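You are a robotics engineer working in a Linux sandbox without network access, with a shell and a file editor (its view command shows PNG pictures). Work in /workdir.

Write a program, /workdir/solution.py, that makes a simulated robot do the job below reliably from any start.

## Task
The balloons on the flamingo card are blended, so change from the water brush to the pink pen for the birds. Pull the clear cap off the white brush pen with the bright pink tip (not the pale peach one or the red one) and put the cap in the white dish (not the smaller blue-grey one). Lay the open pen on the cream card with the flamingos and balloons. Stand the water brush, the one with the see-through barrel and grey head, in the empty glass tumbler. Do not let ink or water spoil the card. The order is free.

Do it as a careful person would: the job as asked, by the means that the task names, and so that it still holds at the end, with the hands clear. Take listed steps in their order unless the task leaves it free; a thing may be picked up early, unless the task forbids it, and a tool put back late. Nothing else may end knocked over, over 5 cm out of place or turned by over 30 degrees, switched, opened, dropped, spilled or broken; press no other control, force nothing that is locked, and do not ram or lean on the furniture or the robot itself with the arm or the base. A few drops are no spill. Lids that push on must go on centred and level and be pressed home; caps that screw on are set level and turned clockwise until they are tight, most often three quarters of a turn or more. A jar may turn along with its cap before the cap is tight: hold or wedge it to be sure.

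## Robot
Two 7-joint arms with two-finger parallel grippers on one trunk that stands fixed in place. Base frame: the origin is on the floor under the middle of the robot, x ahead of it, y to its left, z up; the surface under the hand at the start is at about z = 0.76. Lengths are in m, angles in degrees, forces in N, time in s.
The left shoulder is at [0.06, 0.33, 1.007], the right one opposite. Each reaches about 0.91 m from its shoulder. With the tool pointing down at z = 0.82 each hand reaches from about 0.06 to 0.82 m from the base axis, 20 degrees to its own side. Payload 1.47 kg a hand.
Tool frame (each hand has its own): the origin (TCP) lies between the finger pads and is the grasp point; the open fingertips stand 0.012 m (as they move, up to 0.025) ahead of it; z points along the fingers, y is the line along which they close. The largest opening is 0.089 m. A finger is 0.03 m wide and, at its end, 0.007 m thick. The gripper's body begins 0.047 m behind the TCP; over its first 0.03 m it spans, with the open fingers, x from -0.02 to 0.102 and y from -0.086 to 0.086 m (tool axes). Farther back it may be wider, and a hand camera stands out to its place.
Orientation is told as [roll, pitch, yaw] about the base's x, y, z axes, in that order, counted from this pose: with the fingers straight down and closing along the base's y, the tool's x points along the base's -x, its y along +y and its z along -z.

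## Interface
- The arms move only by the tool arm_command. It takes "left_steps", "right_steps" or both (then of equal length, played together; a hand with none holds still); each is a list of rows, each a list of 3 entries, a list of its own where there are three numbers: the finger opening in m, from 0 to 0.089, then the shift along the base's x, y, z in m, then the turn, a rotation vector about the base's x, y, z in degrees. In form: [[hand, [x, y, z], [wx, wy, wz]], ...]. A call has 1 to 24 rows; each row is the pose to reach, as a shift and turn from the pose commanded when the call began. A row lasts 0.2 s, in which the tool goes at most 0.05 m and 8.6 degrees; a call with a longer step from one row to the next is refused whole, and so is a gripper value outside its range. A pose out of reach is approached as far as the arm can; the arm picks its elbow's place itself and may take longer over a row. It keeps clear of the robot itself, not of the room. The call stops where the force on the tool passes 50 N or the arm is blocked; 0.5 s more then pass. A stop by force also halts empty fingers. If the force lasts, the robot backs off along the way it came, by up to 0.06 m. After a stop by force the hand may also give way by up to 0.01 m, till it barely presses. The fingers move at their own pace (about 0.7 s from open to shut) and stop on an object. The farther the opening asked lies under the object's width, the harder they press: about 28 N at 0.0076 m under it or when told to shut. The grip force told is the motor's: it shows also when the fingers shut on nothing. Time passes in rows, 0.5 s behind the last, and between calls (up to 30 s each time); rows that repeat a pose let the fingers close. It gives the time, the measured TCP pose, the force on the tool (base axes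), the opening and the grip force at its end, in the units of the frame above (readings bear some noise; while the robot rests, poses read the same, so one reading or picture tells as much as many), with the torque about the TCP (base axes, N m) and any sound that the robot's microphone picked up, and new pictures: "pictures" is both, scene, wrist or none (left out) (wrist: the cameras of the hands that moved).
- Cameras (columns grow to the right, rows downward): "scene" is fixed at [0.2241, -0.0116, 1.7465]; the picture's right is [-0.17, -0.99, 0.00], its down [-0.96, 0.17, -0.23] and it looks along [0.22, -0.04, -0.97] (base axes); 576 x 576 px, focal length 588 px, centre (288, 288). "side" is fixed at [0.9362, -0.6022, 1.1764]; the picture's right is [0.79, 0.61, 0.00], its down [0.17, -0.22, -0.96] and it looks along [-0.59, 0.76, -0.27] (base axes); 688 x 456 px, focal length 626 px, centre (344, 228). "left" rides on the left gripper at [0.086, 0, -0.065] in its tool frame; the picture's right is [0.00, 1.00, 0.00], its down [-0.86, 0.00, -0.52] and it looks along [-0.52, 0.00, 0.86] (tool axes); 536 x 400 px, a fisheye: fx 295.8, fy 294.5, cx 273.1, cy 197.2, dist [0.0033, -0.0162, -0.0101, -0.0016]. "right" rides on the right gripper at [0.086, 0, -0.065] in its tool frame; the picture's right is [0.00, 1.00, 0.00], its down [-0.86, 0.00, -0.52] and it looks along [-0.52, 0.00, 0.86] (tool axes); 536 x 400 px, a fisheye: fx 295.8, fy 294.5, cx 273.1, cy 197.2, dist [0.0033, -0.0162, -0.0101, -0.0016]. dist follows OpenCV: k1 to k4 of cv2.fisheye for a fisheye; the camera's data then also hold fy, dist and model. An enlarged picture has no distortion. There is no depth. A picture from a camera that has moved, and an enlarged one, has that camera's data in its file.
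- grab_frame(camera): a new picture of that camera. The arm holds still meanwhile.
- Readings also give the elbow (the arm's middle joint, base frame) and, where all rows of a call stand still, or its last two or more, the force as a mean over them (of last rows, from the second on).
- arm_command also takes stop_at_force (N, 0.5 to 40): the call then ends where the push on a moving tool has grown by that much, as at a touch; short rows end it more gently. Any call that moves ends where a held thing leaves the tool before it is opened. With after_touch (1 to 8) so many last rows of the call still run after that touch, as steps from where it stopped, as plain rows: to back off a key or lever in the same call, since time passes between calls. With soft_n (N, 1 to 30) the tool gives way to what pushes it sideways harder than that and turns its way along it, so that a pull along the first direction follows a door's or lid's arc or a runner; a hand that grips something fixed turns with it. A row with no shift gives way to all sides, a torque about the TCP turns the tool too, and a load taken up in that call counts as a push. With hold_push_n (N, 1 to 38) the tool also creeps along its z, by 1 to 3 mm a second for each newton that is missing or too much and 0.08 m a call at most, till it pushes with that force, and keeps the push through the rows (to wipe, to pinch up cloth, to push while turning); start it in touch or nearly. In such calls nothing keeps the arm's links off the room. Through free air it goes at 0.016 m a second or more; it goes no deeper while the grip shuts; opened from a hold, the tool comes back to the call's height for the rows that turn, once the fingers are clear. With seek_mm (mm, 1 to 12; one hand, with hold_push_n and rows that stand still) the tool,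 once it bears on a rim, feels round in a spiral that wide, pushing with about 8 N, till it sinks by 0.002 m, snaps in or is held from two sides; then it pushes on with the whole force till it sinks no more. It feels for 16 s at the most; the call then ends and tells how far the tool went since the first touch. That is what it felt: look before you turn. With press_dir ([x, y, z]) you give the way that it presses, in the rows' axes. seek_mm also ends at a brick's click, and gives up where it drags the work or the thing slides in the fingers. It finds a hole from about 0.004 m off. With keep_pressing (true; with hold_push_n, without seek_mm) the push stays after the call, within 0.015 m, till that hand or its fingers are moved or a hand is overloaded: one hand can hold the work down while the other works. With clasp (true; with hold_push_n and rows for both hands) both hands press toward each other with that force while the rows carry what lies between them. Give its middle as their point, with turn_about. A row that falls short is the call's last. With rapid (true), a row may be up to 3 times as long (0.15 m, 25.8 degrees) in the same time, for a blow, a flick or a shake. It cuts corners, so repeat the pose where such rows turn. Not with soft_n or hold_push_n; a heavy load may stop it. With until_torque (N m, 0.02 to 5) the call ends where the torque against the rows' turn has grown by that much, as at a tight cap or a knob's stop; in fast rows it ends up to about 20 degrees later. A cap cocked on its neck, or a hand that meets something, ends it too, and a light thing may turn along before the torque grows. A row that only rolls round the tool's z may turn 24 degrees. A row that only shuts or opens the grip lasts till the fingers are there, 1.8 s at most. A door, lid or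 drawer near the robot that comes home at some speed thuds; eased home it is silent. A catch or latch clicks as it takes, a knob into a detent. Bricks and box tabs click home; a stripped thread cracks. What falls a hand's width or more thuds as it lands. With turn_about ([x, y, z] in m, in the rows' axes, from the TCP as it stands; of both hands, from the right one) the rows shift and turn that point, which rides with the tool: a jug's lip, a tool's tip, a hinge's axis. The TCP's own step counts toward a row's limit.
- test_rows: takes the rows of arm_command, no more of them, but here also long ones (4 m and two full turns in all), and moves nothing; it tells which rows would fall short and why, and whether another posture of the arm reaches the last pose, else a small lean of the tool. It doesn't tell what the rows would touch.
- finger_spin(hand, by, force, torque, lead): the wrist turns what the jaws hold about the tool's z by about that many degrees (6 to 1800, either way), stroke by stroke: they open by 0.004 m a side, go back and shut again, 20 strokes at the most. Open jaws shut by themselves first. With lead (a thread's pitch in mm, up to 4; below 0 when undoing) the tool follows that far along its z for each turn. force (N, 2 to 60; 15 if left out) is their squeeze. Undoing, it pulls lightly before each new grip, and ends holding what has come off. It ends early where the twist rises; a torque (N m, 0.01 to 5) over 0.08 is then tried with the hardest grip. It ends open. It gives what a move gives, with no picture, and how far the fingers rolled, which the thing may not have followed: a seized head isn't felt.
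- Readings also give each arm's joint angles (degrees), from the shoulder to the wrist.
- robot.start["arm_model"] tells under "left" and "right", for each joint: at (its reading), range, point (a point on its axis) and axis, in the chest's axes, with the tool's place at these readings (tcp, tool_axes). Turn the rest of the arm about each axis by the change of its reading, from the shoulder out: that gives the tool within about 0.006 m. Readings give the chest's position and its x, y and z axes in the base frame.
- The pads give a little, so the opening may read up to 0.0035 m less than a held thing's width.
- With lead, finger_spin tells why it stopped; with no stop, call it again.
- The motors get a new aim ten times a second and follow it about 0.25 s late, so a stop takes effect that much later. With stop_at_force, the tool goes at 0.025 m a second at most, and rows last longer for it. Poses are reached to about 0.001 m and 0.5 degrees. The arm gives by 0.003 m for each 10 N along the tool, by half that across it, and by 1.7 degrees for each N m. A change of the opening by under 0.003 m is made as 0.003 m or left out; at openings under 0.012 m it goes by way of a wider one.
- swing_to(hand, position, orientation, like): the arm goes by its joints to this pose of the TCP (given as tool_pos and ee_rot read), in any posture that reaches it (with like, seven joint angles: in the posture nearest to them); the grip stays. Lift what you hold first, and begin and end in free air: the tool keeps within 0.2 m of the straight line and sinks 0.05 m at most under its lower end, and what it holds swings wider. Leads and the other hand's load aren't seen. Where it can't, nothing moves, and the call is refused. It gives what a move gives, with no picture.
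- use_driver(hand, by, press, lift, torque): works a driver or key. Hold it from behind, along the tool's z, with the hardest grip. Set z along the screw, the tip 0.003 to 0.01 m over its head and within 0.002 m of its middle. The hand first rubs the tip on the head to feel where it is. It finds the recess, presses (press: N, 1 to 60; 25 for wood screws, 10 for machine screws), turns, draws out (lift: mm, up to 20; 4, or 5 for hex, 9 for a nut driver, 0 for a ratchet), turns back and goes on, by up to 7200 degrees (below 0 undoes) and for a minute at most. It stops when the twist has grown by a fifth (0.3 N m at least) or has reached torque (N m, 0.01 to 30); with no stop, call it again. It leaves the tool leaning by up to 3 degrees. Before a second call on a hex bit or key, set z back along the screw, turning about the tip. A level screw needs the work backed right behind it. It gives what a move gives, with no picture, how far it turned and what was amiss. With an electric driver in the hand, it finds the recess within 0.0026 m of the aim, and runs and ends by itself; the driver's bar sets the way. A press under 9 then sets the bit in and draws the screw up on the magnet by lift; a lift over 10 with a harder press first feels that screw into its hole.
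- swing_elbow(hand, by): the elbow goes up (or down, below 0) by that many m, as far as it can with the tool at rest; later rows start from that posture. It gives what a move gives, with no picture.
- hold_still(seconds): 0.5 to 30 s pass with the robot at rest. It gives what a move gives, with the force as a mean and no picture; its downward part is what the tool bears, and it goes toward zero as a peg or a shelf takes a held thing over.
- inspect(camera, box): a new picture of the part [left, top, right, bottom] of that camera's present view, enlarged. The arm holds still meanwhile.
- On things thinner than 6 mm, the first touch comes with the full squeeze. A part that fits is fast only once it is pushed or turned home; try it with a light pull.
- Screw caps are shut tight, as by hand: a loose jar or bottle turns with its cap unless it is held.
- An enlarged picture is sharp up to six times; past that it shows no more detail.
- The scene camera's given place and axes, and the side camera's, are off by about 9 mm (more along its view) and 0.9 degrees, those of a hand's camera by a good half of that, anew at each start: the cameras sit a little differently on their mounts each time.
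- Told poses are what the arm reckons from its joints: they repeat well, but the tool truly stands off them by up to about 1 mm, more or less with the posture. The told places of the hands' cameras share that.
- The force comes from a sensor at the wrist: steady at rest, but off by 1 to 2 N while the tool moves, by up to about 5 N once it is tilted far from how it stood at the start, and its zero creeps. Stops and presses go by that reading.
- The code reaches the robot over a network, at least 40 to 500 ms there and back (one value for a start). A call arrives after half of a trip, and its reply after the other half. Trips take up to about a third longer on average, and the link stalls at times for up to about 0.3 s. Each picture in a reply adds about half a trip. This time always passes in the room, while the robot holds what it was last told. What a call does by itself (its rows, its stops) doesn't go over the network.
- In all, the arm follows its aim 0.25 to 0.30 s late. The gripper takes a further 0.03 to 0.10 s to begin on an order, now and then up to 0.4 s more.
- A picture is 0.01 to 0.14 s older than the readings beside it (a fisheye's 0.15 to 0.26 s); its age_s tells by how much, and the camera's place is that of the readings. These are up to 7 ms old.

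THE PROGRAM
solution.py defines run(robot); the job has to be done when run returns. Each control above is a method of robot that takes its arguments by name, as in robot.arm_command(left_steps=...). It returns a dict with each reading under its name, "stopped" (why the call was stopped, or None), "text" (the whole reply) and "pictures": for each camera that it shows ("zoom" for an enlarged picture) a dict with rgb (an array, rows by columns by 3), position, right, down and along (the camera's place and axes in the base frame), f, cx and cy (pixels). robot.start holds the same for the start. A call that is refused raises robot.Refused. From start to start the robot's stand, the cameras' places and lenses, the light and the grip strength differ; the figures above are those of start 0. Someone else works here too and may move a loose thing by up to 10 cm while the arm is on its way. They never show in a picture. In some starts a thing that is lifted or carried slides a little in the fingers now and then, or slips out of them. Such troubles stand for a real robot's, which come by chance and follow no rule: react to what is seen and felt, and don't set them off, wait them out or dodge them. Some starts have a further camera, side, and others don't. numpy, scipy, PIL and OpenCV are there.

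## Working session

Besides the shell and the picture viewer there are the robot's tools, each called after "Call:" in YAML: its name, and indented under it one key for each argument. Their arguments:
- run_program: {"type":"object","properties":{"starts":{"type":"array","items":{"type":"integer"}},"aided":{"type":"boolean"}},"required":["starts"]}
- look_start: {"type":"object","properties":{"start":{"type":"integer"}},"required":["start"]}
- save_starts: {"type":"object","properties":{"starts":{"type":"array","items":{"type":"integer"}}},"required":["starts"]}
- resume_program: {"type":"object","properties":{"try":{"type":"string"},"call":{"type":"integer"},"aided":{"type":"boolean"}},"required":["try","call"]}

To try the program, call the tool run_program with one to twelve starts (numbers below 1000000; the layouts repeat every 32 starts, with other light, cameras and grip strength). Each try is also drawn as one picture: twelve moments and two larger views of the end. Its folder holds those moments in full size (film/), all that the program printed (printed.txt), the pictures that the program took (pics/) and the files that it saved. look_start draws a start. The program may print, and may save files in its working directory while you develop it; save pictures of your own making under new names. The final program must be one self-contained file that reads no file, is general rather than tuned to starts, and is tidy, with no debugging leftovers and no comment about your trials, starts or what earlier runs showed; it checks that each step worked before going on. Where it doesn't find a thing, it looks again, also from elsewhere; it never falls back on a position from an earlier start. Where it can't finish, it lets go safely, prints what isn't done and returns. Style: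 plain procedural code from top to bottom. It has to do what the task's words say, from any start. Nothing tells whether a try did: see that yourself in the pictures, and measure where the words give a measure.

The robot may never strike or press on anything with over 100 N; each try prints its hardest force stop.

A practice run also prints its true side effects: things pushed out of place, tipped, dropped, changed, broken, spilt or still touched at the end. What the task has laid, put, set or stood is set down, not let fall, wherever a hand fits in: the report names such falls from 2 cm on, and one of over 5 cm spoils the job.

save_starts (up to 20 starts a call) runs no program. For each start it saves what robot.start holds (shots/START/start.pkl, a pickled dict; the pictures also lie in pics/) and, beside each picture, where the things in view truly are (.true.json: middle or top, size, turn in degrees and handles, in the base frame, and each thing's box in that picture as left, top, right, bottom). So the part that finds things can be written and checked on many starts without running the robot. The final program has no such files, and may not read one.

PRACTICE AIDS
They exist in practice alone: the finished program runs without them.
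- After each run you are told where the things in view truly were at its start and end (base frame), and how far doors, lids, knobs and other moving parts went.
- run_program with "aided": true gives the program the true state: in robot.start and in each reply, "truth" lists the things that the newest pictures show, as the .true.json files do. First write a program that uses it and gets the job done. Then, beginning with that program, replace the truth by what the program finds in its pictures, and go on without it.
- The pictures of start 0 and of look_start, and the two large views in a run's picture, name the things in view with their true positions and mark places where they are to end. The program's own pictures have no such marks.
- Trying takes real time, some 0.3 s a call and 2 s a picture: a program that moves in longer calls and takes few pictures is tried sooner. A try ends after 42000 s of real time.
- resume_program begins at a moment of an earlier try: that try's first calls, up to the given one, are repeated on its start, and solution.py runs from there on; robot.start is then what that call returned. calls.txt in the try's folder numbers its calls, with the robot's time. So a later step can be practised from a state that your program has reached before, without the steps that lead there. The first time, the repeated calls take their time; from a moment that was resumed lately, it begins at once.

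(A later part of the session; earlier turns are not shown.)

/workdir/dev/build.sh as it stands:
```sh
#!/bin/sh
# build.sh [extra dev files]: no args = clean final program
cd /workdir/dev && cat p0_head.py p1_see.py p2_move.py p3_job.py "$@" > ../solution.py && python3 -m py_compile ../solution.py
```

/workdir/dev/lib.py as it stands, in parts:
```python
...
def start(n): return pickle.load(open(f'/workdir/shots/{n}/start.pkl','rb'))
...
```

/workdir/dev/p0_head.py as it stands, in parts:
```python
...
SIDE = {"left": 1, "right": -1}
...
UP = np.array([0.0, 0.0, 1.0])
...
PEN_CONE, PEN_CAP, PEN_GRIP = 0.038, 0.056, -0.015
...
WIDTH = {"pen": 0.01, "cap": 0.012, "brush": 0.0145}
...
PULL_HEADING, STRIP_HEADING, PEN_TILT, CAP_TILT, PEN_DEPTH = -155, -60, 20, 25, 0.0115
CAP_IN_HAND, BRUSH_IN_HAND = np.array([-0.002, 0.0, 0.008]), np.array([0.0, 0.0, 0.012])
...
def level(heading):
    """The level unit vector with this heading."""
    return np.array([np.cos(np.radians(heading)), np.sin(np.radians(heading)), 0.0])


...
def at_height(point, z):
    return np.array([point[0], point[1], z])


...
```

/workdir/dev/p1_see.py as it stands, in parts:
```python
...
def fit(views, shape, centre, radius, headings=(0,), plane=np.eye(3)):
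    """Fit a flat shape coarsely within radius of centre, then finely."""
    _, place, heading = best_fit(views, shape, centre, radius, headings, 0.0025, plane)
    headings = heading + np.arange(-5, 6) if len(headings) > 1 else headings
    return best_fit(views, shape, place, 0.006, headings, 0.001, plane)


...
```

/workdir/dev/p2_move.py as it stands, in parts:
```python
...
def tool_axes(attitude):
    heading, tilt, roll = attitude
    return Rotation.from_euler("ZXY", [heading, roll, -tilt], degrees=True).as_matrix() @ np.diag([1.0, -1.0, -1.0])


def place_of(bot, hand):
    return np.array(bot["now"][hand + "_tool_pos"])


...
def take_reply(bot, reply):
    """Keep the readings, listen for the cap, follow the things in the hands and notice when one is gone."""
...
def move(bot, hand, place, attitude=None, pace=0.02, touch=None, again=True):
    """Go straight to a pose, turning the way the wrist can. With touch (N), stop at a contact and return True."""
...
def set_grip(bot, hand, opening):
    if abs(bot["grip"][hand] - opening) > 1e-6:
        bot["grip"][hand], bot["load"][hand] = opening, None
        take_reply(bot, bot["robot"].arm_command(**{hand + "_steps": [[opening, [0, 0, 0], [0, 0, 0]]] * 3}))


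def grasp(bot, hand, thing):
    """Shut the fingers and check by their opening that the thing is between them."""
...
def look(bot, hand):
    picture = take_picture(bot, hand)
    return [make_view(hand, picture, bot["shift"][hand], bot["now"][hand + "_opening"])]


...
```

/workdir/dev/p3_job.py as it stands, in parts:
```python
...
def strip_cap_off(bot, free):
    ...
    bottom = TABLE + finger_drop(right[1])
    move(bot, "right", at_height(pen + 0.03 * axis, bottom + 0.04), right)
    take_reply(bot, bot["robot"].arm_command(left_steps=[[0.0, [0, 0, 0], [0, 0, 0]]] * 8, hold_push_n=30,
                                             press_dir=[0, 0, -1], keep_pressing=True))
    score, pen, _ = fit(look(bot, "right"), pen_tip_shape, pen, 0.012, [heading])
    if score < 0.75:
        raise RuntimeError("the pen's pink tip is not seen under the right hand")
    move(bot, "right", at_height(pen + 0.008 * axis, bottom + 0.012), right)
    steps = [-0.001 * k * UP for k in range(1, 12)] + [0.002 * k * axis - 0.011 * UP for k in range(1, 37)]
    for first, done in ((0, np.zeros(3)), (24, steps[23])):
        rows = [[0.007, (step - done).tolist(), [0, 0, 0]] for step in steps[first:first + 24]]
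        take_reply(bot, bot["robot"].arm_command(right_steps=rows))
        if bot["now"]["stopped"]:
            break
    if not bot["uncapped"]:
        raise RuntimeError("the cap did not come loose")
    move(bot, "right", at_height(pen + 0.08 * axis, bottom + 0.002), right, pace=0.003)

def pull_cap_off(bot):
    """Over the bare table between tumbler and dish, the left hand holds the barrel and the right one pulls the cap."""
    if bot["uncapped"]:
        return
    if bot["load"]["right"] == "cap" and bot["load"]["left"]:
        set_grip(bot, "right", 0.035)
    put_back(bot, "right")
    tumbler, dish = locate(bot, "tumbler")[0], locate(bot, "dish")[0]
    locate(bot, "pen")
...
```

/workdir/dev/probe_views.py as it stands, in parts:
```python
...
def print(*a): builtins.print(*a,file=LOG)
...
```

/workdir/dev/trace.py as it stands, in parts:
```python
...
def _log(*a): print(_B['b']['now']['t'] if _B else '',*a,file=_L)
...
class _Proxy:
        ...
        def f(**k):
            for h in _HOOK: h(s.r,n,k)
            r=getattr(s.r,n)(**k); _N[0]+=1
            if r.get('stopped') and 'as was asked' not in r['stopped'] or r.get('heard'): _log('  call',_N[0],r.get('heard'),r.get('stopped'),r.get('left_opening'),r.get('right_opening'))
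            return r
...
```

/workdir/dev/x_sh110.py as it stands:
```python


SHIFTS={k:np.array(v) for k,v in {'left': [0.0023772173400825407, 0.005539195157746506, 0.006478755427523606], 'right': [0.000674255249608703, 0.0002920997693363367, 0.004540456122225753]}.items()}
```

```bash
cd /workdir; awk '/pull 0.03/{f=1} f' runs/030_start110/log.txt | sed 's/  */ /g' | cut -c1-125 | head -75
```

```text
134.0 pull 0.03 15.8 None None {'left': 'pen', 'right': 'cap'}
136.5 pull 0.008 20.1 None None {'left': 'pen', 'right': 'cap'}
138.9 pull 0.008 20.2 None None {'left': 'pen', 'right': 'cap'}
145.4 right [ 0.414 -0.015 0.906] [24. 26. 30.] e 1.2 [ 11 -8 29 144 75 22 -43] 0.0347 
145.4 right [ 0.414 -0.015 0.906] [24. 26. 30.] e 1.2 [ 11 -8 29 144 75 22 -43] 0.0347 
147.4 right [ 0.414 -0.015 1. ] [24. 26. 30.] e 0.4 [ 7 -20 27 141 57 36 -23] 0.0347 
150.4 right [ 0.45 -0.548 1.05 ] [-47. 0. 0.] e 1.7 [-30 -6 0 110 0 76 18] 0.0347 
151.6 left [0.527 0.11 0.818] [-155. 20. 30.] e 0.2 [ -17 26 33 120 34 42 -174] 0.0101 
155.9 left [0.507 0.106 0.818] [-60. 20. 0.] e 0.3 [ 12 12 13 135 27 18 -60] 0.0101 
158.4 left [0.506 0.106 0.789] [-60. 20. 0.] T e 11.0 [ 11 17 15 135 31 14 -64] 0.0101 
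161.9 left [0.506 0.106 0.869] [-60. 20. -0.] e 0.5 [ 12 5 12 134 24 27 -56] 0.0168 
163.3 fit pen_shape 1 0.97 [0.523 0.089 0.767] 300.0
169.0 left [0.493 0.141 0.815] [-60. 45. 0.] e 0.2 [ 0 10 18 141 102 27 -138] 0.0 
171.4 left [0.492 0.141 0.797] [-60. 45. 0.] T e 4.8 [ 0 13 17 140 105 27 -143] 0.0 
174.7 right [0.574 0.002 0.999] [-60. -20. -0.] e 1.6 [13 30 18 75 11 78 86] 0.0347 
180.2 right [0.538 0.064 0.829] [-60. -20. 0.] e 0.6 [19 38 18 91 12 52 86] 0.0074 
183.9 fit pen_tip_shape 1 0.96 [0.525 0.095 0.767] 300.0
186.0 right [0.529 0.088 0.802] [-60. -20. -0.] e 0.6 [22 42 18 89 11 49 88] 0.0074 
191.6 call 92 pop stopped in row 23 (left hand): the force on the tool passed its limit at 50 N (the readings are from after 
200.0 right [0.564 0.027 0.791] [-60. -20. 0.] e 1.5 [16 42 16 90 12 50 81] 0.0074 
200.0 == pull_cap_off None call 93
203.3 right [0.564 0.027 1. ] [-60. -20. 0.] e 0.4 [16 30 16 75 12 76 88] 0.0074 
206.1 right [ 0.451 -0.549 1.05 ] [-125. -0. 0.] e 1.6 [-28 -6 -1 110 0 76 95] 0.0074 
209.3 left [0.505 0.13 1. ] [-61. 48. 1.] e 0.6 [ -2 -15 16 140 69 38 -97] 0.0 
212.5 left [0.451 0.549 1.05 ] [-7. 0. 0.] e 1.1 [-28 -6 -1 110 0 76 -36] 0.0 
212.5 == clear_hands None call 97
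218.6 left [0.62 0.27 1.04] [-156. 0. -0.] e 0.6 [ -6 18 16 83 -5 80 -147] 0.0889 
222.1 left [0.499 0.13 1.02 ] [-170. 2. 0.] e 0.6 [ 16 2 8 105 1 74 -146] 0.0889 
225.5 left [0.42 0.26 1.04] [-157. 16. 0.] e 0.6 [ 26 -11 -18 115 5 89 -149] 0.0889 
236.0 right [ 0.62 -0.27 1.04] [156. 0. -0.] e 0.4 [ -9 18 18 83 -5 80 -147] 0.0889 
239.5 right [ 0.499 -0.13 1.02 ] [170. 2. 0.] e 0.6 [ 15 2 10 105 1 74 -146] 0.0889 
243.8 right [ 0.42 -0.26 1.04] [157. 16. -0.] e 0.2 [ 25 -11 -18 115 5 89 -149] 0.0889 
245.1 fit pen_shape 6 0.96 [0.535 0.071 0.767] 302.0
257.5 right [ 0.45 -0.55 1.051] [110. 0. -0.] e 1.0 [ -23 -6 -6 110 -1 76 -139] 0.0889 
260.7 left [0.527 0.083 1. ] [-58. 20. 0.] e 0.5 [ 28 -2 -4 119 15 47 -42] 0.0889 
265.0 left [0.526 0.083 0.88 ] [-58. 20. -0.] e 0.9 [ 28 8 -2 128 23 29 -51] 0.0452 
266.3 fit pen_shape 1 0.97 [0.534 0.075 0.767] 303.0
272.4 left [0.526 0.087 0.829] [-57. 20. -0.] e 1.0 [ 26 14 0 130 29 21 -56] 0.0265 
276.3 left [0.526 0.087 0.789] [-57. 20. -0.] T e 8.0 [ 24 20 3 130 33 16 -60] 0.0265 
277.6 left [0.526 0.087 0.79 ] [-57. 21. 0.] e 0.3 [ 23 20 4 130 35 15 -62] 0.0265 
279.5 grasp pen 0.0101 20.5 [-0.3, 0.2, 0.0]
281.2 left [0.526 0.087 0.818] [-57. 20. -0.] e 0.5 [ 25 16 2 130 30 20 -57] 0.0101 
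283.2 left [0.526 0.087 0.818] [-22. 20. 0.] e 0.4 [ 50 16 -20 133 12 12 -2] 0.0101 
286.6 left [0.754 0.047 0.817] [ 7. 20. -0.] e 1.4 [ 41 58 -28 66 16 43 26] 0.0101 
288.0 fit card_shape 1 0.74 [0.769 0.051 0.765] 8.0
291.0 left [0.754 0.048 0.818] [ 8. 20. 0.] e 1.0 [ 41 58 -28 64 16 45 27] 0.0101 
293.3 left [0.754 0.049 0.797] [ 8. 20. 0.] e 0.5 [ 41 60 -27 65 17 42 27] 0.0101 
297.6 left [0.754 0.049 0.87 ] [ 8. 20. 0.] e 0.6 [ 41 54 -28 64 15 50 27] 0.0168 
299.1 fit pen_shape 1 0.96 [0.769 0.053 0.767] 8.0
299.1 == lay_pen_on_card None call 139
303.5 left [0.709 0.068 1. ] [ 8. 20. 0.] e 0.6 [ 46 36 -32 72 9 58 27] 0.0168 
306.8 left [0.451 0.55 1.05 ] [59. -0. -0.] e 0.9 [-27 -6 -2 110 0 76 30] 0.0168 
306.8 == clear_hands None call 141
314.1 left [0.58 0.169 1.081] [-166. -0. 0.] e 1.0 [ 2 14 18 81 -4 85 -146] 0.0889 
318.3 left [0.461 0.19 1.081] [-164. 4. 0.] e 0.8 [ 28 -8 -9 106 1 85 -145] 0.0889 
321.5 left [0.401 0.21 1.06 ] [-162. 22. 0.] e 0.8 [ 38 -8 -24 109 8 97 -148] 0.0889 
325.1 right [ 0.58 -0.167 1.08 ] [166. -0. 0.] e 2.8 [ 3 15 17 81 -4 86 -146] 0.0889 
328.5 right [ 0.46 -0.19 1.079] [164. 4. -0.] e 0.7 [ 26 -8 -8 107 1 84 -145] 0.0889 
331.7 right [ 0.4 -0.209 1.06 ] [162. 22. -0.] e 0.6 [ 38 -8 -24 109 8 97 -148] 0.0889 
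333.1 fit cap_shape 6 0.9 [ 0.587 -0.01 0.767] 127.0
337.6 right [ 0.45 -0.55 1.05] [111. -0. -0.] e 0.4 [ -23 -6 -6 110 0 76 -140] 0.0889 
341.1 left [ 0.588 -0.01 1. ] [-53. -0. 0.] e 1.0 [ 32 32 1 67 0 81 -20] 0.0889 
346.2 left [ 0.587 -0.009 0.88 ] [-53. 0. -0.] e 0.8 [ 32 35 1 82 0 62 -20] 0.0449 
347.6 fit cap_shape 1 0.92 [ 0.588 -0.007 0.767] 124.0
352.9 left [ 0.588 -0.008 0.825] [-56. -0. 0.] e 0.5 [ 32 39 2 86 -2 55 -22] 0.0281 
356.9 left [ 0.588 -0.007 0.786] [-56. -0. 0.] T e 8.8 [ 31 42 2 86 -2 51 -22] 0.0281 
358.2 left [ 0.589 -0.007 0.787] [-56. 0. -0.] e 0.1 [ 31 42 2 87 -1 51 -23] 0.0281 
360.0 grasp cap 0.0117 20.9 [-0.1, 0.3, -0.6]
361.9 left [ 0.589 -0.007 0.818] [-56. -0. 0.] e 0.2 [ 31 40 2 86 -2 55 -23] 0.0117 
364.9 left [0.548 0.169 0.88 ] [-8. 0. -0.] e 0.4 [ 26 14 -9 115 3 51 8] 0.0117 
367.0 left [0.527 0.258 0.88 ] [-9. -0. -0.] e 0.4 [ 21 7 -12 124 2 50 -2] 0.0117 
368.4 fit dish_shape 1 0.71 [0.526 0.26 0.791] 0.0
370.3 left [0.526 0.26 0.88 ] [-9. 0. 0.] e 0.5 [ 21 6 -12 125 1 49 -1] 0.0117 
376.0 left [0.527 0.26 0.793] [-9. -0. 0.] T e 8.4 [ 19 17 -11 128 5 36 -4] 0.0117 
379.9 left [0.525 0.26 0.88 ] [-9. -0. -0.] e 0.8 [ 20 6 -11 124 2 49 -2] 0.0195 
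```

```bash
cd /workdir && python3 - <<'EOF'
def sub(path, old, new):
    s=open(path).read(); assert s.count(old)==1,(path,old,s.count(old)); open(path,'w').write(s.replace(old,new))
s=open('dev/p3_job.py').read()
i=s.index("    steps = [-0.001"); j=s.index("def pull_cap_off")
s=s[:i]+'''    for shift in [-0.011 * UP] + [0.018 * axis] * 6:
        rows = [[0.007, (share * shift).tolist(), [0, 0, 0]] for share in np.linspace(0.1, 1, 10)]
        take_reply(bot, bot["robot"].arm_command(right_steps=rows))
        if bot["uncapped"]:
            move(bot, "right", at_height(pen + 0.1 * axis, bottom + 0.002), right, pace=0.003)
            return
    raise RuntimeError("the cap did not come loose")


'''+s[j:]
open('dev/p3_job.py','w').write(s)
EOF
cat > dev/x_force.py <<'EOF'


# ---- DEV: forced drops at random moments
_PLAN={}
def _hook(robot,n,k):
    if n!='arm_command' or not _B or 'stop_at_force' in k: return
    b=_B['b']
    hs=[h for h in SIDE if h+'_steps' in k]
    if len(hs)!=1: return
    h=hs[0]; th=b['load'][h]; rows=k[h+'_steps']
    key=th if th!='pen' else ('open' if b['uncapped'] else 'capped')
    if key not in _PLAN or (th=='cap' and not b['uncapped']): return
    last=np.zeros(3)
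    for i,r in enumerate(rows):
        _PLAN[key]-=np.linalg.norm(np.array(r[1])-last); last=np.array(r[1])
        if _PLAN[key]<0:
            i=min(i,17); del _PLAN[key]; rows=[list(r) for r in rows[:i+4]]; rows+=[list(rows[-1]) for _ in range(i+7-len(rows))]
            for r in rows[i:i+3]: r[0]=WIDTH[th]+0.009
            k[h+'_steps']=rows; _log('** FORCED DROP',key,place_of(b,h)+last); return
_HOOK.append(_hook); _run2=run
def run(robot):
    rng=np.random.default_rng(int(robot.start['pictures']['left']['rgb'].sum()))
    for key,far in WHAT.items(): _PLAN[key]=rng.uniform(*far)
    if TIGHT:
        globals()['pull_apart']=lambda b,a,d:20
    print({k:round(v,2) for k,v in _PLAN.items()})
    _run2(robot)
EOF
printf '\n\nWHAT={}; TIGHT=True\n' > dev/x_cfg.py; dev/build.sh trace.py x_cfg.py x_force.py
```

```text
(no output)
```

Call:
run_program:
  starts: [101,103,104,102]

```text
start 101: the program ran to its end; ended at 561 s after 300 calls; force stops 1, the hardest at 123 N; side effects: none; picture: runs/031_start101/film.png
truly, at the start (base frame, m): foxglove brush pen middle [0.384, 0.094, 0.765], turned -90.0 degrees; flamingo card middle [0.719, 0.052, 0.765], its own corners [[0.657, 0.085, 0.765], [0.668, 0.003, 0.765], [0.78, 0.019, 0.765], [0.769, 0.1, 0.765]], 100% lying open; water brush middle [0.615, -0.055, 0.813], turned -90.0 degrees; tumbler middle [0.475, -0.14, 0.806], turned -90.0 degrees; pen cap middle [0.33, 0.105, 0.766], turned -90.0 degrees; brush head middle [0.615, -0.055, 0.881], turned -90.0 degrees; bead dish middle [0.475, 0.26, 0.776], turned -90.0 degrees; blank white card middle [0.617, -0.216, 0.765], its own corners [[0.575, -0.272, 0.765], [0.657, -0.273, 0.765], [0.659, -0.16, 0.765], [0.577,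 -0.159, 0.765]], 100% lying open; pen cap middle [0.636, 0.196, 0.771], turned -105.0 degrees; pen cap middle [0.646, 0.15, 0.771], turned -103.0 degrees; pen cap middle [0.653, 0.204, 0.771], turned 72.0 degrees
truly, at the end (base frame, m): foxglove brush pen middle [0.72, 0.051, 0.77], turned 98.0 degrees; flamingo card middle [0.719, 0.052, 0.765], its own corners [[0.657, 0.085, 0.765], [0.668, 0.003, 0.765], [0.78, 0.019, 0.765], [0.769, 0.1, 0.765]], 100% lying open; water brush middle [0.474, -0.141, 0.82], turned -90.0 degrees; tumbler middle [0.475, -0.14, 0.806], turned -90.0 degrees; gift box lid middle [0.635, 0.48, 0.788], turned -94.0 degrees; gift box middle [0.635, 0.48, 0.776], turned -94.0 degrees; sponge middle [0.63, -0.375, 0.776]; bead dish middle [0.475, 0.26, 0.776], turned -90.0 degrees; pen cap middle [0.477, 0.259, 0.772], turned 81.0 degrees; blue card middle [0.635, 0.335, 0.76], its own corners [[0.576, 0.372, 0.76], [0.581, 0.29, 0.76], [0.694, 0.298, 0.76], [0.689, 0.38, 0.76]], 100% lying open; embossing folder middle [0.771, -0.65, 0.813], turned to -0.0 degrees (shut 0.0, open 104.0); rubber stamp middle [0.755, 0.56, 0.772], turned -86.0 degrees; press bed middle [0.775, -0.65, 0.807], slid to 0.0 (shut 0.0, open 0.235); rubber stamp middle [0.755, 0.485, 0.772], turned -91.0 degrees; measuring jug middle [0.77, 0.73, 0.832], turned 10.0 degrees; rubber stamp middle [0.755, 0.41, 0.772], turned -96.0 degrees
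truly, parts that move: embossing folder turns from 0 (shut) to 104 (open) degrees: -0 at the start, -0 to -0 on the way, -0 at the end; press bed slides from 0 (shut) to 235 (open) mm: 0 at the start, 0 to 0 on the way, 0 at the end; heat tool switch slides from 0 (shut) to 8 (open) mm: 0 at the start, 0 to 0 on the way, 0 at the end
{}
['the cap did not come loose', 'the cap did not come loose', 'the right arm was stopped']

start 103: the program ran to its end; ended at 858 s after 435 calls; force stops 2, the hardest at 51 N; side effects: none; picture: runs/031_start103/film.png
truly, at the start (base frame, m): foxglove brush pen middle [0.384, 0.044, 0.765], turned -90.0 degrees; flamingo card middle [0.719, 0.002, 0.765], its own corners [[0.657, 0.035, 0.765], [0.668, -0.047, 0.765], [0.78, -0.031, 0.765], [0.769, 0.05, 0.765]], 100% lying open; water brush middle [0.615, -0.105, 0.813], turned -90.0 degrees; tumbler middle [0.475, -0.19, 0.806], turned -90.0 degrees; brush head middle [0.615, -0.105, 0.881], turned -90.0 degrees; pen cap middle [0.33, 0.055, 0.766], turned -90.0 degrees; bead dish middle [0.475, 0.21, 0.776], turned -90.0 degrees; blank white card middle [0.617, -0.266, 0.765], its own corners [[0.575, -0.322, 0.765], [0.657, -0.323, 0.765], [0.659, -0.21, 0.765], [0.577, -0.209, 0.765]], 100% lying open; sponge middle [0.63, -0.425, 0.776]; pen cap middle [0.636, 0.146, 0.771], turned -105.0 degrees; pen cap middle [0.646, 0.1, 0.771], turned -103.0 degrees; pen cap middle [0.653, 0.154, 0.771], turned 72.0 degrees
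truly, at the end (base frame, m): foxglove brush pen middle [0.721, 0.003, 0.77], turned 98.0 degrees; flamingo card middle [0.719, 0.002, 0.765], its own corners [[0.657, 0.035, 0.765], [0.668, -0.047, 0.765], [0.78, -0.031, 0.765], [0.769, 0.05, 0.765]], 100% lying open; water brush middle [0.468, -0.176, 0.818], turned -92.0 degrees; tumbler middle [0.475, -0.19, 0.806], turned -90.0 degrees; pen cap middle [0.438, -0.569, 0.765], turned 141.0 degrees; gift box lid middle [0.635, 0.43, 0.788], turned -94.0 degrees; sponge middle [0.63, -0.425, 0.776]; gift box middle [0.635, 0.43, 0.776], turned -94.0 degrees; measuring jug middle [0.77, 0.68, 0.832], turned 10.0 degrees; rubber stamp middle [0.755, 0.51, 0.772], turned -86.0 degrees; embossing folder middle [0.771, -0.7, 0.813], turned to -0.0 degrees (shut 0.0, open 104.0); rubber stamp middle [0.755, 0.435, 0.772], turned -91.0 degrees; brush head middle [0.454, -0.153, 0.881], turned -92.0 degrees; press bed middle [0.775, -0.7, 0.807], slid to 0.0 (shut 0.0, open 0.235); blue card middle [0.635, 0.285, 0.76], its own corners [[0.576, 0.322, 0.76], [0.581, 0.24, 0.76], [0.694, 0.248, 0.76], [0.689, 0.33, 0.76]], 100% lying open; blank white card middle [0.617, -0.266, 0.765], its own corners [[0.575, -0.322, 0.765], [0.657, -0.323, 0.765], [0.659, -0.21, 0.765], [0.577, -0.209, 0.765]], 100% lying open
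truly, parts that move: embossing folder turns from 0 (shut) to 104 (open) degrees: -0 at the start, -0 to -0 on the way, -0 at the end; press bed slides from 0 (shut) to 235 (open) mm: 0 at the start, 0 to 0 on the way, 0 at the end
{}
Not done: pull cap off (the right arm was stopped).
Not done: put cap in dish (the left hand fell short of a pose).
['the cap did not come loose', 'the cap did not come loose', 'the cap did not come loose', 'the right arm was stopped', 'the cap is no longer where it was seen', 'the left hand fell short of a pose', 'the cap is no longer where it was seen', 'the left hand fell short of a pose']

start 104: the program ran to its end; ended at 568 s after 300 calls; force stops 0; side effects: none; picture: runs/031_start104/film.png
truly, at the start (base frame, m): foxglove brush pen middle [0.434, 0.144, 0.765], turned -90.0 degrees; flamingo card middle [0.769, 0.102, 0.765], its own corners [[0.707, 0.135, 0.765], [0.718, 0.053, 0.765], [0.83, 0.069, 0.765], [0.819, 0.15, 0.765]], 100% lying open; water brush middle [0.665, -0.005, 0.813], turned -90.0 degrees; tumbler middle [0.525, -0.09, 0.806], turned -90.0 degrees; pen cap middle [0.38, 0.155, 0.766], turned -90.0 degrees; brush head middle [0.665, -0.005, 0.881], turned -90.0 degrees; bead dish middle [0.525, 0.31, 0.776], turned -90.0 degrees
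truly, at the end (base frame, m): foxglove brush pen middle [0.768, 0.102, 0.77], turned 97.0 degrees; flamingo card middle [0.769, 0.102, 0.765], its own corners [[0.707, 0.135, 0.765], [0.718, 0.053, 0.765], [0.83, 0.069, 0.765], [0.819, 0.15, 0.765]], 100% lying open; water brush middle [0.523, -0.091, 0.82], turned -90.0 degrees; tumbler middle [0.525, -0.09, 0.806], turned -90.0 degrees; gift box lid middle [0.685, 0.53, 0.788], turned -94.0 degrees; gift box middle [0.685, 0.53, 0.776], turned -94.0 degrees; bead dish middle [0.525, 0.31, 0.776], turned -90.0 degrees; pen cap middle [0.527, 0.309, 0.772], turned 87.0 degrees; blue card middle [0.685, 0.385, 0.76], its own corners [[0.626, 0.422, 0.76], [0.631, 0.34, 0.76], [0.744, 0.348, 0.76], [0.739, 0.43, 0.76]], 100% lying open; sponge middle [0.68, -0.325, 0.776]; embossing folder middle [0.821, -0.6, 0.813], turned to -0.0 degrees (shut 0.0, open 104.0); press bed middle [0.825, -0.6, 0.807], slid to 0.0 (shut 0.0, open 0.235)
truly, parts that move: embossing folder turns from 0 (shut) to 104 (open) degrees: -0 at the start, -0 to -0 on the way, -0 at the end; press bed slides from 0 (shut) to 235 (open) mm: 0 at the start, 0 to 0 on the way, 0 at the end; heat tool switch slides from 0 (shut) to 8 (open) mm: 0 at the start, 0 to 0 on the way, 0 at the end
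{}
['the cap did not come loose', 'the cap did not come loose']

start 102: the program ran to its end; ended at 575 s after 274 calls; force stops 1, the hardest at 50 N; side effects: none; picture: runs/031_start102/film.png
truly, at the start (base frame, m): foxglove brush pen middle [0.434, 0.044, 0.765], turned -90.0 degrees; flamingo card middle [0.769, 0.002, 0.765], its own corners [[0.707, 0.035, 0.765], [0.718, -0.047, 0.765], [0.83, -0.031, 0.765], [0.819, 0.05, 0.765]], 100% lying open; water brush middle [0.665, -0.105, 0.813], turned -90.0 degrees; tumbler middle [0.525, -0.19, 0.806], turned -90.0 degrees; pen cap middle [0.38, 0.055, 0.766], turned -90.0 degrees; bead dish middle [0.525, 0.21, 0.776], turned -90.0 degrees; brush head middle [0.665, -0.105, 0.881], turned -90.0 degrees; pen cap middle [0.686, 0.146, 0.771], turned -105.0 degrees; pen cap middle [0.696, 0.1, 0.771], turned -103.0 degrees; pen cap middle [0.703, 0.154, 0.771], turned 72.0 degrees
truly, at the end (base frame, m): foxglove brush pen middle [0.514, 0.041, 0.766], turned 31.0 degrees; flamingo card middle [0.769, 0.002, 0.765], its own corners [[0.707, 0.035, 0.765], [0.718, -0.047, 0.765], [0.83, -0.031, 0.765], [0.819, 0.05, 0.765]], 100% lying open; water brush middle [0.526, -0.189, 0.82], turned -90.0 degrees; tumbler middle [0.525, -0.19, 0.806], turned -90.0 degrees; gift box lid middle [0.685, 0.43, 0.788], turned -94.0 degrees; sponge middle [0.68, -0.425, 0.776]; gift box middle [0.685, 0.43, 0.776], turned -94.0 degrees; brush head middle [0.526, -0.189, 0.888], turned -90.0 degrees; measuring jug middle [0.82, 0.68, 0.832], turned 10.0 degrees; bead dish middle [0.525, 0.21, 0.776], turned -90.0 degrees
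{}
Not done: pull cap off (the cap did not come loose).
Not done: lay pen on card (the cap is still on).
Not done: put cap in dish (the cap is still on).
['the cap did not come loose', 'the cap did not come loose', 'the cap did not come loose', 'the cap did not come loose']
```

```bash
cd /workdir; for s in 101 103 104 102; do echo "== $s"; grep -E "call [0-9]+ [Np]|!!|pen_tip" runs/031_start$s/log.txt | sed 's/  */ /g; s/the commanded pose.*one//; s/(the readings.*)//' | cut -c1-170 | head -24; done; grep -B8 -A8 -m1 "right arm was stopped" runs/031_start101/log.txt | sed 's/  */ /g' | cut -c1-330
```

```text
== 101
105.4 fit pen_tip_shape 1 0.96 [0.444 0.092 0.799] -1.0
151.5 fit pen_tip_shape 1 0.96 [0.463 0.105 0.767] 302.0
161.4 call 90 None stopped in row 1 (right hand): the held thing left the tool;  0.0 0.0076
219.3 fit pen_tip_shape 1 0.96 [0.441 0.094 0.805] 8.0
266.3 fit pen_tip_shape 1 0.96 [0.462 0.102 0.767] 300.0
273.3 call 147 None stopped in row 10 (right hand): the held thing left the tool;  0.0 0.0079
336.4 fit pen_tip_shape 1 0.96 [0.443 0.093 0.802] 5.0
383.7 fit pen_tip_shape 1 0.96 [0.465 0.106 0.767] 303.0
393.7 call 206 None stopped in row 7 (right hand): the held thing left the tool;  0.0 0.0115
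398.8 call 208 pop None 0.0 0.0115
403.1 call 210 None stopped in row 3 (left hand): the force on the tool passed its limit at 123 N ;  0.0 0.0115
404.3 !! move the right arm was stopped stopped in row 3 (left hand): the force on the tool passed its limit at 123 N (the reading
404.3 !! swing the right arm was stopped stopped in row 3 (left hand): the force on the tool passed its limit at 123 N (the reading
== 103
115.1 fit pen_tip_shape 1 0.96 [0.445 0.042 0.803] 6.0
166.3 fit pen_tip_shape 1 0.96 [0.468 0.045 0.767] 302.0
174.3 call 89 None stopped in row 10 (right hand): the held thing left the tool;  0.0 0.012
186.2 call 93 None stopped in row 6 (right hand): the held thing left the tool;  0.0 0.0057
239.9 fit pen_tip_shape 1 0.96 [0.448 0.038 0.793] -6.0
291.7 fit pen_tip_shape 1 0.96 [0.462 0.041 0.767] 299.0
299.1 call 147 None stopped in row 9 (right hand): the held thing left the tool;  0.0 0.0063
366.8 fit pen_tip_shape 1 0.96 [0.448 0.038 0.793] -6.0
419.3 fit pen_tip_shape 1 0.96 [0.463 0.042 0.767] 301.0
427.6 call 205 None stopped in row 10 (left hand): the force on the tool passed its limit at 51 N ;  0.0 0.0061
497.7 fit pen_tip_shape 1 0.96 [0.447 0.039 0.796] -2.0
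549.8 fit pen_tip_shape 1 0.96 [0.462 0.042 0.767] 299.0
563.4 call 267 pop stopped in row 5 (left hand): the force on the tool passed its limit at 51 N ;  0.0 0.0084
565.2 call 268 None stopped in row 5 (right hand): the held thing left the tool;  0.0 0.012
566.7 !! move the right arm was stopped stopped in row 5 (right hand): the held thing left the tool; the commanded pose is now the
775.2 !! move the left hand fell short of a pose 
775.2 !! move the left hand fell short of a pose 
775.2 !! swing the left hand fell short of a pose 
854.6 !! move the left hand fell short of a pose 
854.6 !! move the left hand fell short of a pose 
854.6 !! swing the left hand fell short of a pose 
== 104
105.6 fit pen_tip_shape 1 0.95 [0.495 0.133 0.787] -15.0
153.1 fit pen_tip_shape 1 0.96 [0.513 0.152 0.767] 300.0
222.8 fit pen_tip_shape 1 0.96 [0.494 0.137 0.794] -5.0
270.4 fit pen_tip_shape 1 0.96 [0.513 0.15 0.767] 302.0
339.8 fit pen_tip_shape 1 0.96 [0.492 0.142 0.804] 8.0
387.6 fit pen_tip_shape 1 0.96 [0.51 0.147 0.767] 299.0
398.2 call 206 pop stopped in row 10 (right hand): the held thing left the tool;  0.0 0.008
== 102
110.8 fit pen_tip_shape 1 0.96 [0.497 0.039 0.795] -2.0
161.9 fit pen_tip_shape 1 0.96 [0.516 0.051 0.767] 300.0
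175.5 call 91 None stopped in row 6 (right hand): the force on the tool passed its limit at 50 N ;  0.0 0.0081
239.8 fit pen_tip_shape 1 0.96 [0.496 0.038 0.793] -6.0
291.4 fit pen_tip_shape 1 0.96 [0.51 0.048 0.767] 299.0
298.8 call 149 None stopped in row 9 (right hand): the held thing left the tool;  0.0 0.0068
363.4 fit pen_tip_shape 1 0.96 [0.496 0.04 0.798] -1.0
415.1 fit pen_tip_shape 1 0.96 [0.51 0.049 0.767] 299.0
425.8 call 208 None stopped in row 1 (right hand): the held thing left the tool;  0.0 0.0081
488.4 fit pen_tip_shape 1 0.96 [0.496 0.041 0.799] -1.0
540.2 fit pen_tip_shape 1 0.96 [0.511 0.048 0.767] 299.0
547.5 call 265 None stopped in row 10 (right hand): the held thing left the tool;  0.0 0.0121
558.8 call 269 None stopped in row 6 (right hand): the held thing left the tool;  0.0 0.0077
380.4 right [0.48 0.075 0.829] [-57. -20. -0.] e 0.6 [ 27 30 13 102 18 48 83] 0.0079 
383.7 fit pen_tip_shape 1 0.96 [0.465 0.106 0.767] 303.0
385.2 right [0.47 0.099 0.801] [-57. -20. 0.] e 0.6 [ 29 34 13 101 18 44 84] 0.0079 
393.7 call 206 None stopped in row 7 (right hand): the held thing left the tool; the commanded pose is now the measured one 0.0 0.0115
398.8 call 208 pop None 0.0 0.0115
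403.1 right [0.519 0.021 0.791] [-57. -20. 0.] e 0.4 [ 21 35 12 101 19 47 74] 0.0115 
403.1 == pull_cap_off None call 209
403.1 call 210 None stopped in row 3 (left hand): the force on the tool passed its limit at 123 N (the readings are from after the stop); the commanded pose is now the measured one 0.0 0.0115
404.3 !! move the right arm was stopped stopped in row 3 (left hand): the force on the tool passed its limit at 123 N (the reading
404.3 !! swing the right arm was stopped stopped in row 3 (left hand): the force on the tool passed its limit at 123 N (the reading
404.3 == clear_hands the right arm was stopped call 210
407.3 left [0.437 0.152 1. ] [-57. 46. 1.] e 0.6 [-13 -34 25 152 71 46 -91] 0.0 
411.6 left [0.621 0.271 1.04 ] [-156. 0. -0.] e 0.9 [ -6 18 15 83 -5 80 -147] 0.0888 
414.2 left [0.5 0.13 1.02] [-170. 2. -0.] e 0.6 [ 17 2 7 105 1 74 -146] 0.0888 
417.0 left [0.42 0.26 1.04] [-157. 16. 0.] e 0.4 [ 26 -11 -18 115 5 89 -150] 0.0888 
421.1 right [0.519 0.022 1. ] [-57. -20. 1.] e 0.3 [21 20 11 87 17 73 83] 0.0115 
421.1 call 223 thud None 0.0888 0.0888
```

```bash
cd /workdir; cat > dev/x_pull.py <<'EOF'


def run(robot):
    np.set_printoptions(suppress=True, precision=3)
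    bot = {"robot": robot, "now": robot.start, "grip": dict.fromkeys(SIDE, 0.0), "load": {"left":"pen","right":"cap"},
           "shift": SHIFTS, "places": {}, "surveys": 0, "uncapped": False, "taken from": {}}
    axis=level(PULL_HEADING); y=np.cross(UP,axis); Z=np.zeros(3)
    att={'left':(PULL_HEADING, PEN_TILT, 30),'right':(PULL_HEADING + 180, CAP_TILT, 30)}
    IN = {h:tool_axes((a[0], 0, a[2]))[:, 2] for h,a in att.items()}
    home={h:place_of(bot,h) for h in SIDE}
    f0=np.array(robot.start["right_contact_force"])
    def both(d,side=0,bl=0,br=0,n=1):
        us=[(i+1)/n for i in range(n)]+[1]
        r=robot.arm_command(left_steps=[[0,list(-u*(d*axis+side*y)/2000),list(u*bl*IN['left'])] for u in us],right_steps=[[0,list(u*(d*axis+side*y)/2000),list(u*br*IN['right'])] for u in us])
        take_reply(bot,r); f=np.array(r["right_contact_force"])-f0
        return '%.1f/%.0f(%.1f,%.1f)%s'%(-f@axis,f@y,r['left_opening']*1000,r['right_opening']*1000,r.get('heard') or '')
    def test(tag,steps):
        out=[]
        for s in steps:
            out.append(both(*s))
            if bot['uncapped']: break
        print(tag,*out); return bot['uncapped']
    def reset():
        set_grip(bot,'right',0.035)
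        for h in SIDE: move(bot,h,home[h],att[h],pace=0.005)
        move(bot,'right',home['right']-0.04*IN['right'],att['right'])
        middle=home['right']+tool_axes(att['right'])@CAP_IN_HAND-PEN_CAP*axis
        plane = np.array([axis, IN['left']])
        score, seen, turn = fit(look(bot, "right"), pen_tip_shape, middle, 0.035, range(-18, 19, 6), plane)
        shift = seen + PEN_CONE * (level(turn)[:2] @ plane - axis) - middle
        print('  left slid',round(shift@axis*1000,1),round(shift@IN['left']*1000,1))
        move(bot,'right',home['right']+shift,att['right'],pace=0.01); grasp(bot,'right','cap')
        set_grip(bot,'left',0.024); move(bot,'right',home['right'],att['right'],pace=0.005); grasp(bot,'left','pen')
    for tag,steps in TESTS:
        if test(tag,steps): return
        reset()
TESTS=[('bend',[(15,),(0,0,7,-7,2),(5,),(5,),(5,),(5,),(5,)]),
       ('bend-',[(15,),(0,0,-7,7,2),(5,),(5,),(5,),(5,),(5,)]),
       ('S',[(15,),(0,0,7,7,2),(5,),(5,),(5,),(5,),(5,)]),
       ('side',[(15,),(0,14,0,0,2),(5,),(5,),(5,),(5,),(5,)]),
       ('bend+jerk',[(18,),(22,0,8,-8)])]
EOF
dev/build.sh x_sh110.py x_pull.py
```

```text
(no output)
```

Call:
resume_program:
  try: "runs/018_start110"
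  call: 63

```text
start 110: the program ran to its end; ended at 276 s after 90 calls; force stops 0; side effects: pen foxglove is still touched; pen foxglove/cap is still touched; picture: runs/032_start110/film.png
truly, at the start (base frame, m): foxglove brush pen middle [0.434, 0.094, 0.765], turned -90.0 degrees; flamingo card middle [0.769, 0.052, 0.765], its own corners [[0.707, 0.085, 0.765], [0.718, 0.003, 0.765], [0.83, 0.019, 0.765], [0.819, 0.1, 0.765]], 100% lying open; water brush middle [0.665, -0.055, 0.813], turned -90.0 degrees; tumbler middle [0.525, -0.14, 0.806], turned -90.0 degrees; brush head middle [0.665, -0.055, 0.881], turned -90.0 degrees; pen cap middle [0.38, 0.105, 0.766], turned -90.0 degrees; bead dish middle [0.525, 0.26, 0.776], turned -90.0 degrees; blank white card middle [0.667, -0.216, 0.765], its own corners [[0.625, -0.272, 0.765], [0.707, -0.273, 0.765], [0.709, -0.16, 0.765], [0.627, -0.159, 0.765]], 100% lying open; sponge middle [0.68, -0.375, 0.776]
truly, at the end (base frame, m): foxglove brush pen middle [0.498, 0.09, 0.799], turned 122.0 degrees; flamingo card middle [0.769, 0.052, 0.765], its own corners [[0.707, 0.085, 0.765], [0.718, 0.003, 0.765], [0.83, 0.019, 0.765], [0.819, 0.1, 0.765]], 100% lying open; water brush middle [0.523, -0.14, 0.82], turned -90.0 degrees; tumbler middle [0.525, -0.14, 0.806], turned -90.0 degrees; pen cap middle [0.448, 0.066, 0.797], turned 122.0 degrees; bead dish middle [0.525, 0.26, 0.776], turned -90.0 degrees; pen cap middle [0.696, 0.15, 0.771], turned -103.0 degrees; pen cap middle [0.686, 0.196, 0.771], turned -105.0 degrees; pen cap middle [0.703, 0.204, 0.771], turned 72.0 degrees; brush head middle [0.523, -0.14, 0.888], turned -90.0 degrees; harbour brush pen middle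 [0.739, 0.18, 0.77], turned -105.0 degrees; melon brush pen middle [0.749, 0.136, 0.77], turned -103.0 degrees; lagoon brush pen middle [0.756, 0.187, 0.77], turned 72.0 degrees; blue card middle [0.685, 0.335, 0.76], its own corners [[0.626, 0.372, 0.76], [0.631, 0.29, 0.76], [0.744, 0.298, 0.76], [0.739, 0.38, 0.76]], 100% lying open; glass craft mat middle [0.8, -0.021, 0.762], turned -90.0 degrees; blank white card middle [0.667, -0.216, 0.765], its own corners [[0.625, -0.272, 0.765], [0.707, -0.273, 0.765], [0.709, -0.16, 0.765], [0.627, -0.159, 0.765]], 100% lying open
bend 11.0/-0(10.1,12.1) 10.7/0(12.5,12.9) 14.4/-0(12.1,12.1) 13.9/-1(12.1,11.7) 13.9/-1(11.7,11.7) 14.0/-2(11.7,11.7) 13.9/-2(11.7,11.7)
  left slid 21.5 -2.5
bend- 11.0/-1(10.1,11.7) 7.9/-1(10.9,12.1) 11.6/-1(10.9,12.1) 15.3/-1(10.9,11.7) 18.0/-2(10.5,11.7) 18.2/-1(10.5,11.3) 16.7/-2(10.1,11.3)
  left slid -0.4 -5.8
S 12.1/-1(10.5,11.7) 12.3/-6(10.5,11.3) 15.8/-6(10.5,11.3) 14.0/-5(10.5,11.3) 18.0/-5(10.5,11.3) 14.6/-4(10.5,11.3) 15.0/-5(10.5,10.9)
  left slid -1.7 0.0
side 12.6/-1(10.1,11.7) 13.1/-8(10.5,11.7) 15.9/-8(10.5,11.7) 13.7/-7(10.5,11.3) 17.3/-8(10.5,11.3) 13.7/-7(10.5,11.3) 14.0/-6(10.5,10.9)
  left slid -0.9 -3.2
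bend+jerk 13.5/1(10.5,11.7) 12.2/2(10.5,11.3)
  left slid 3.9 4.7
```

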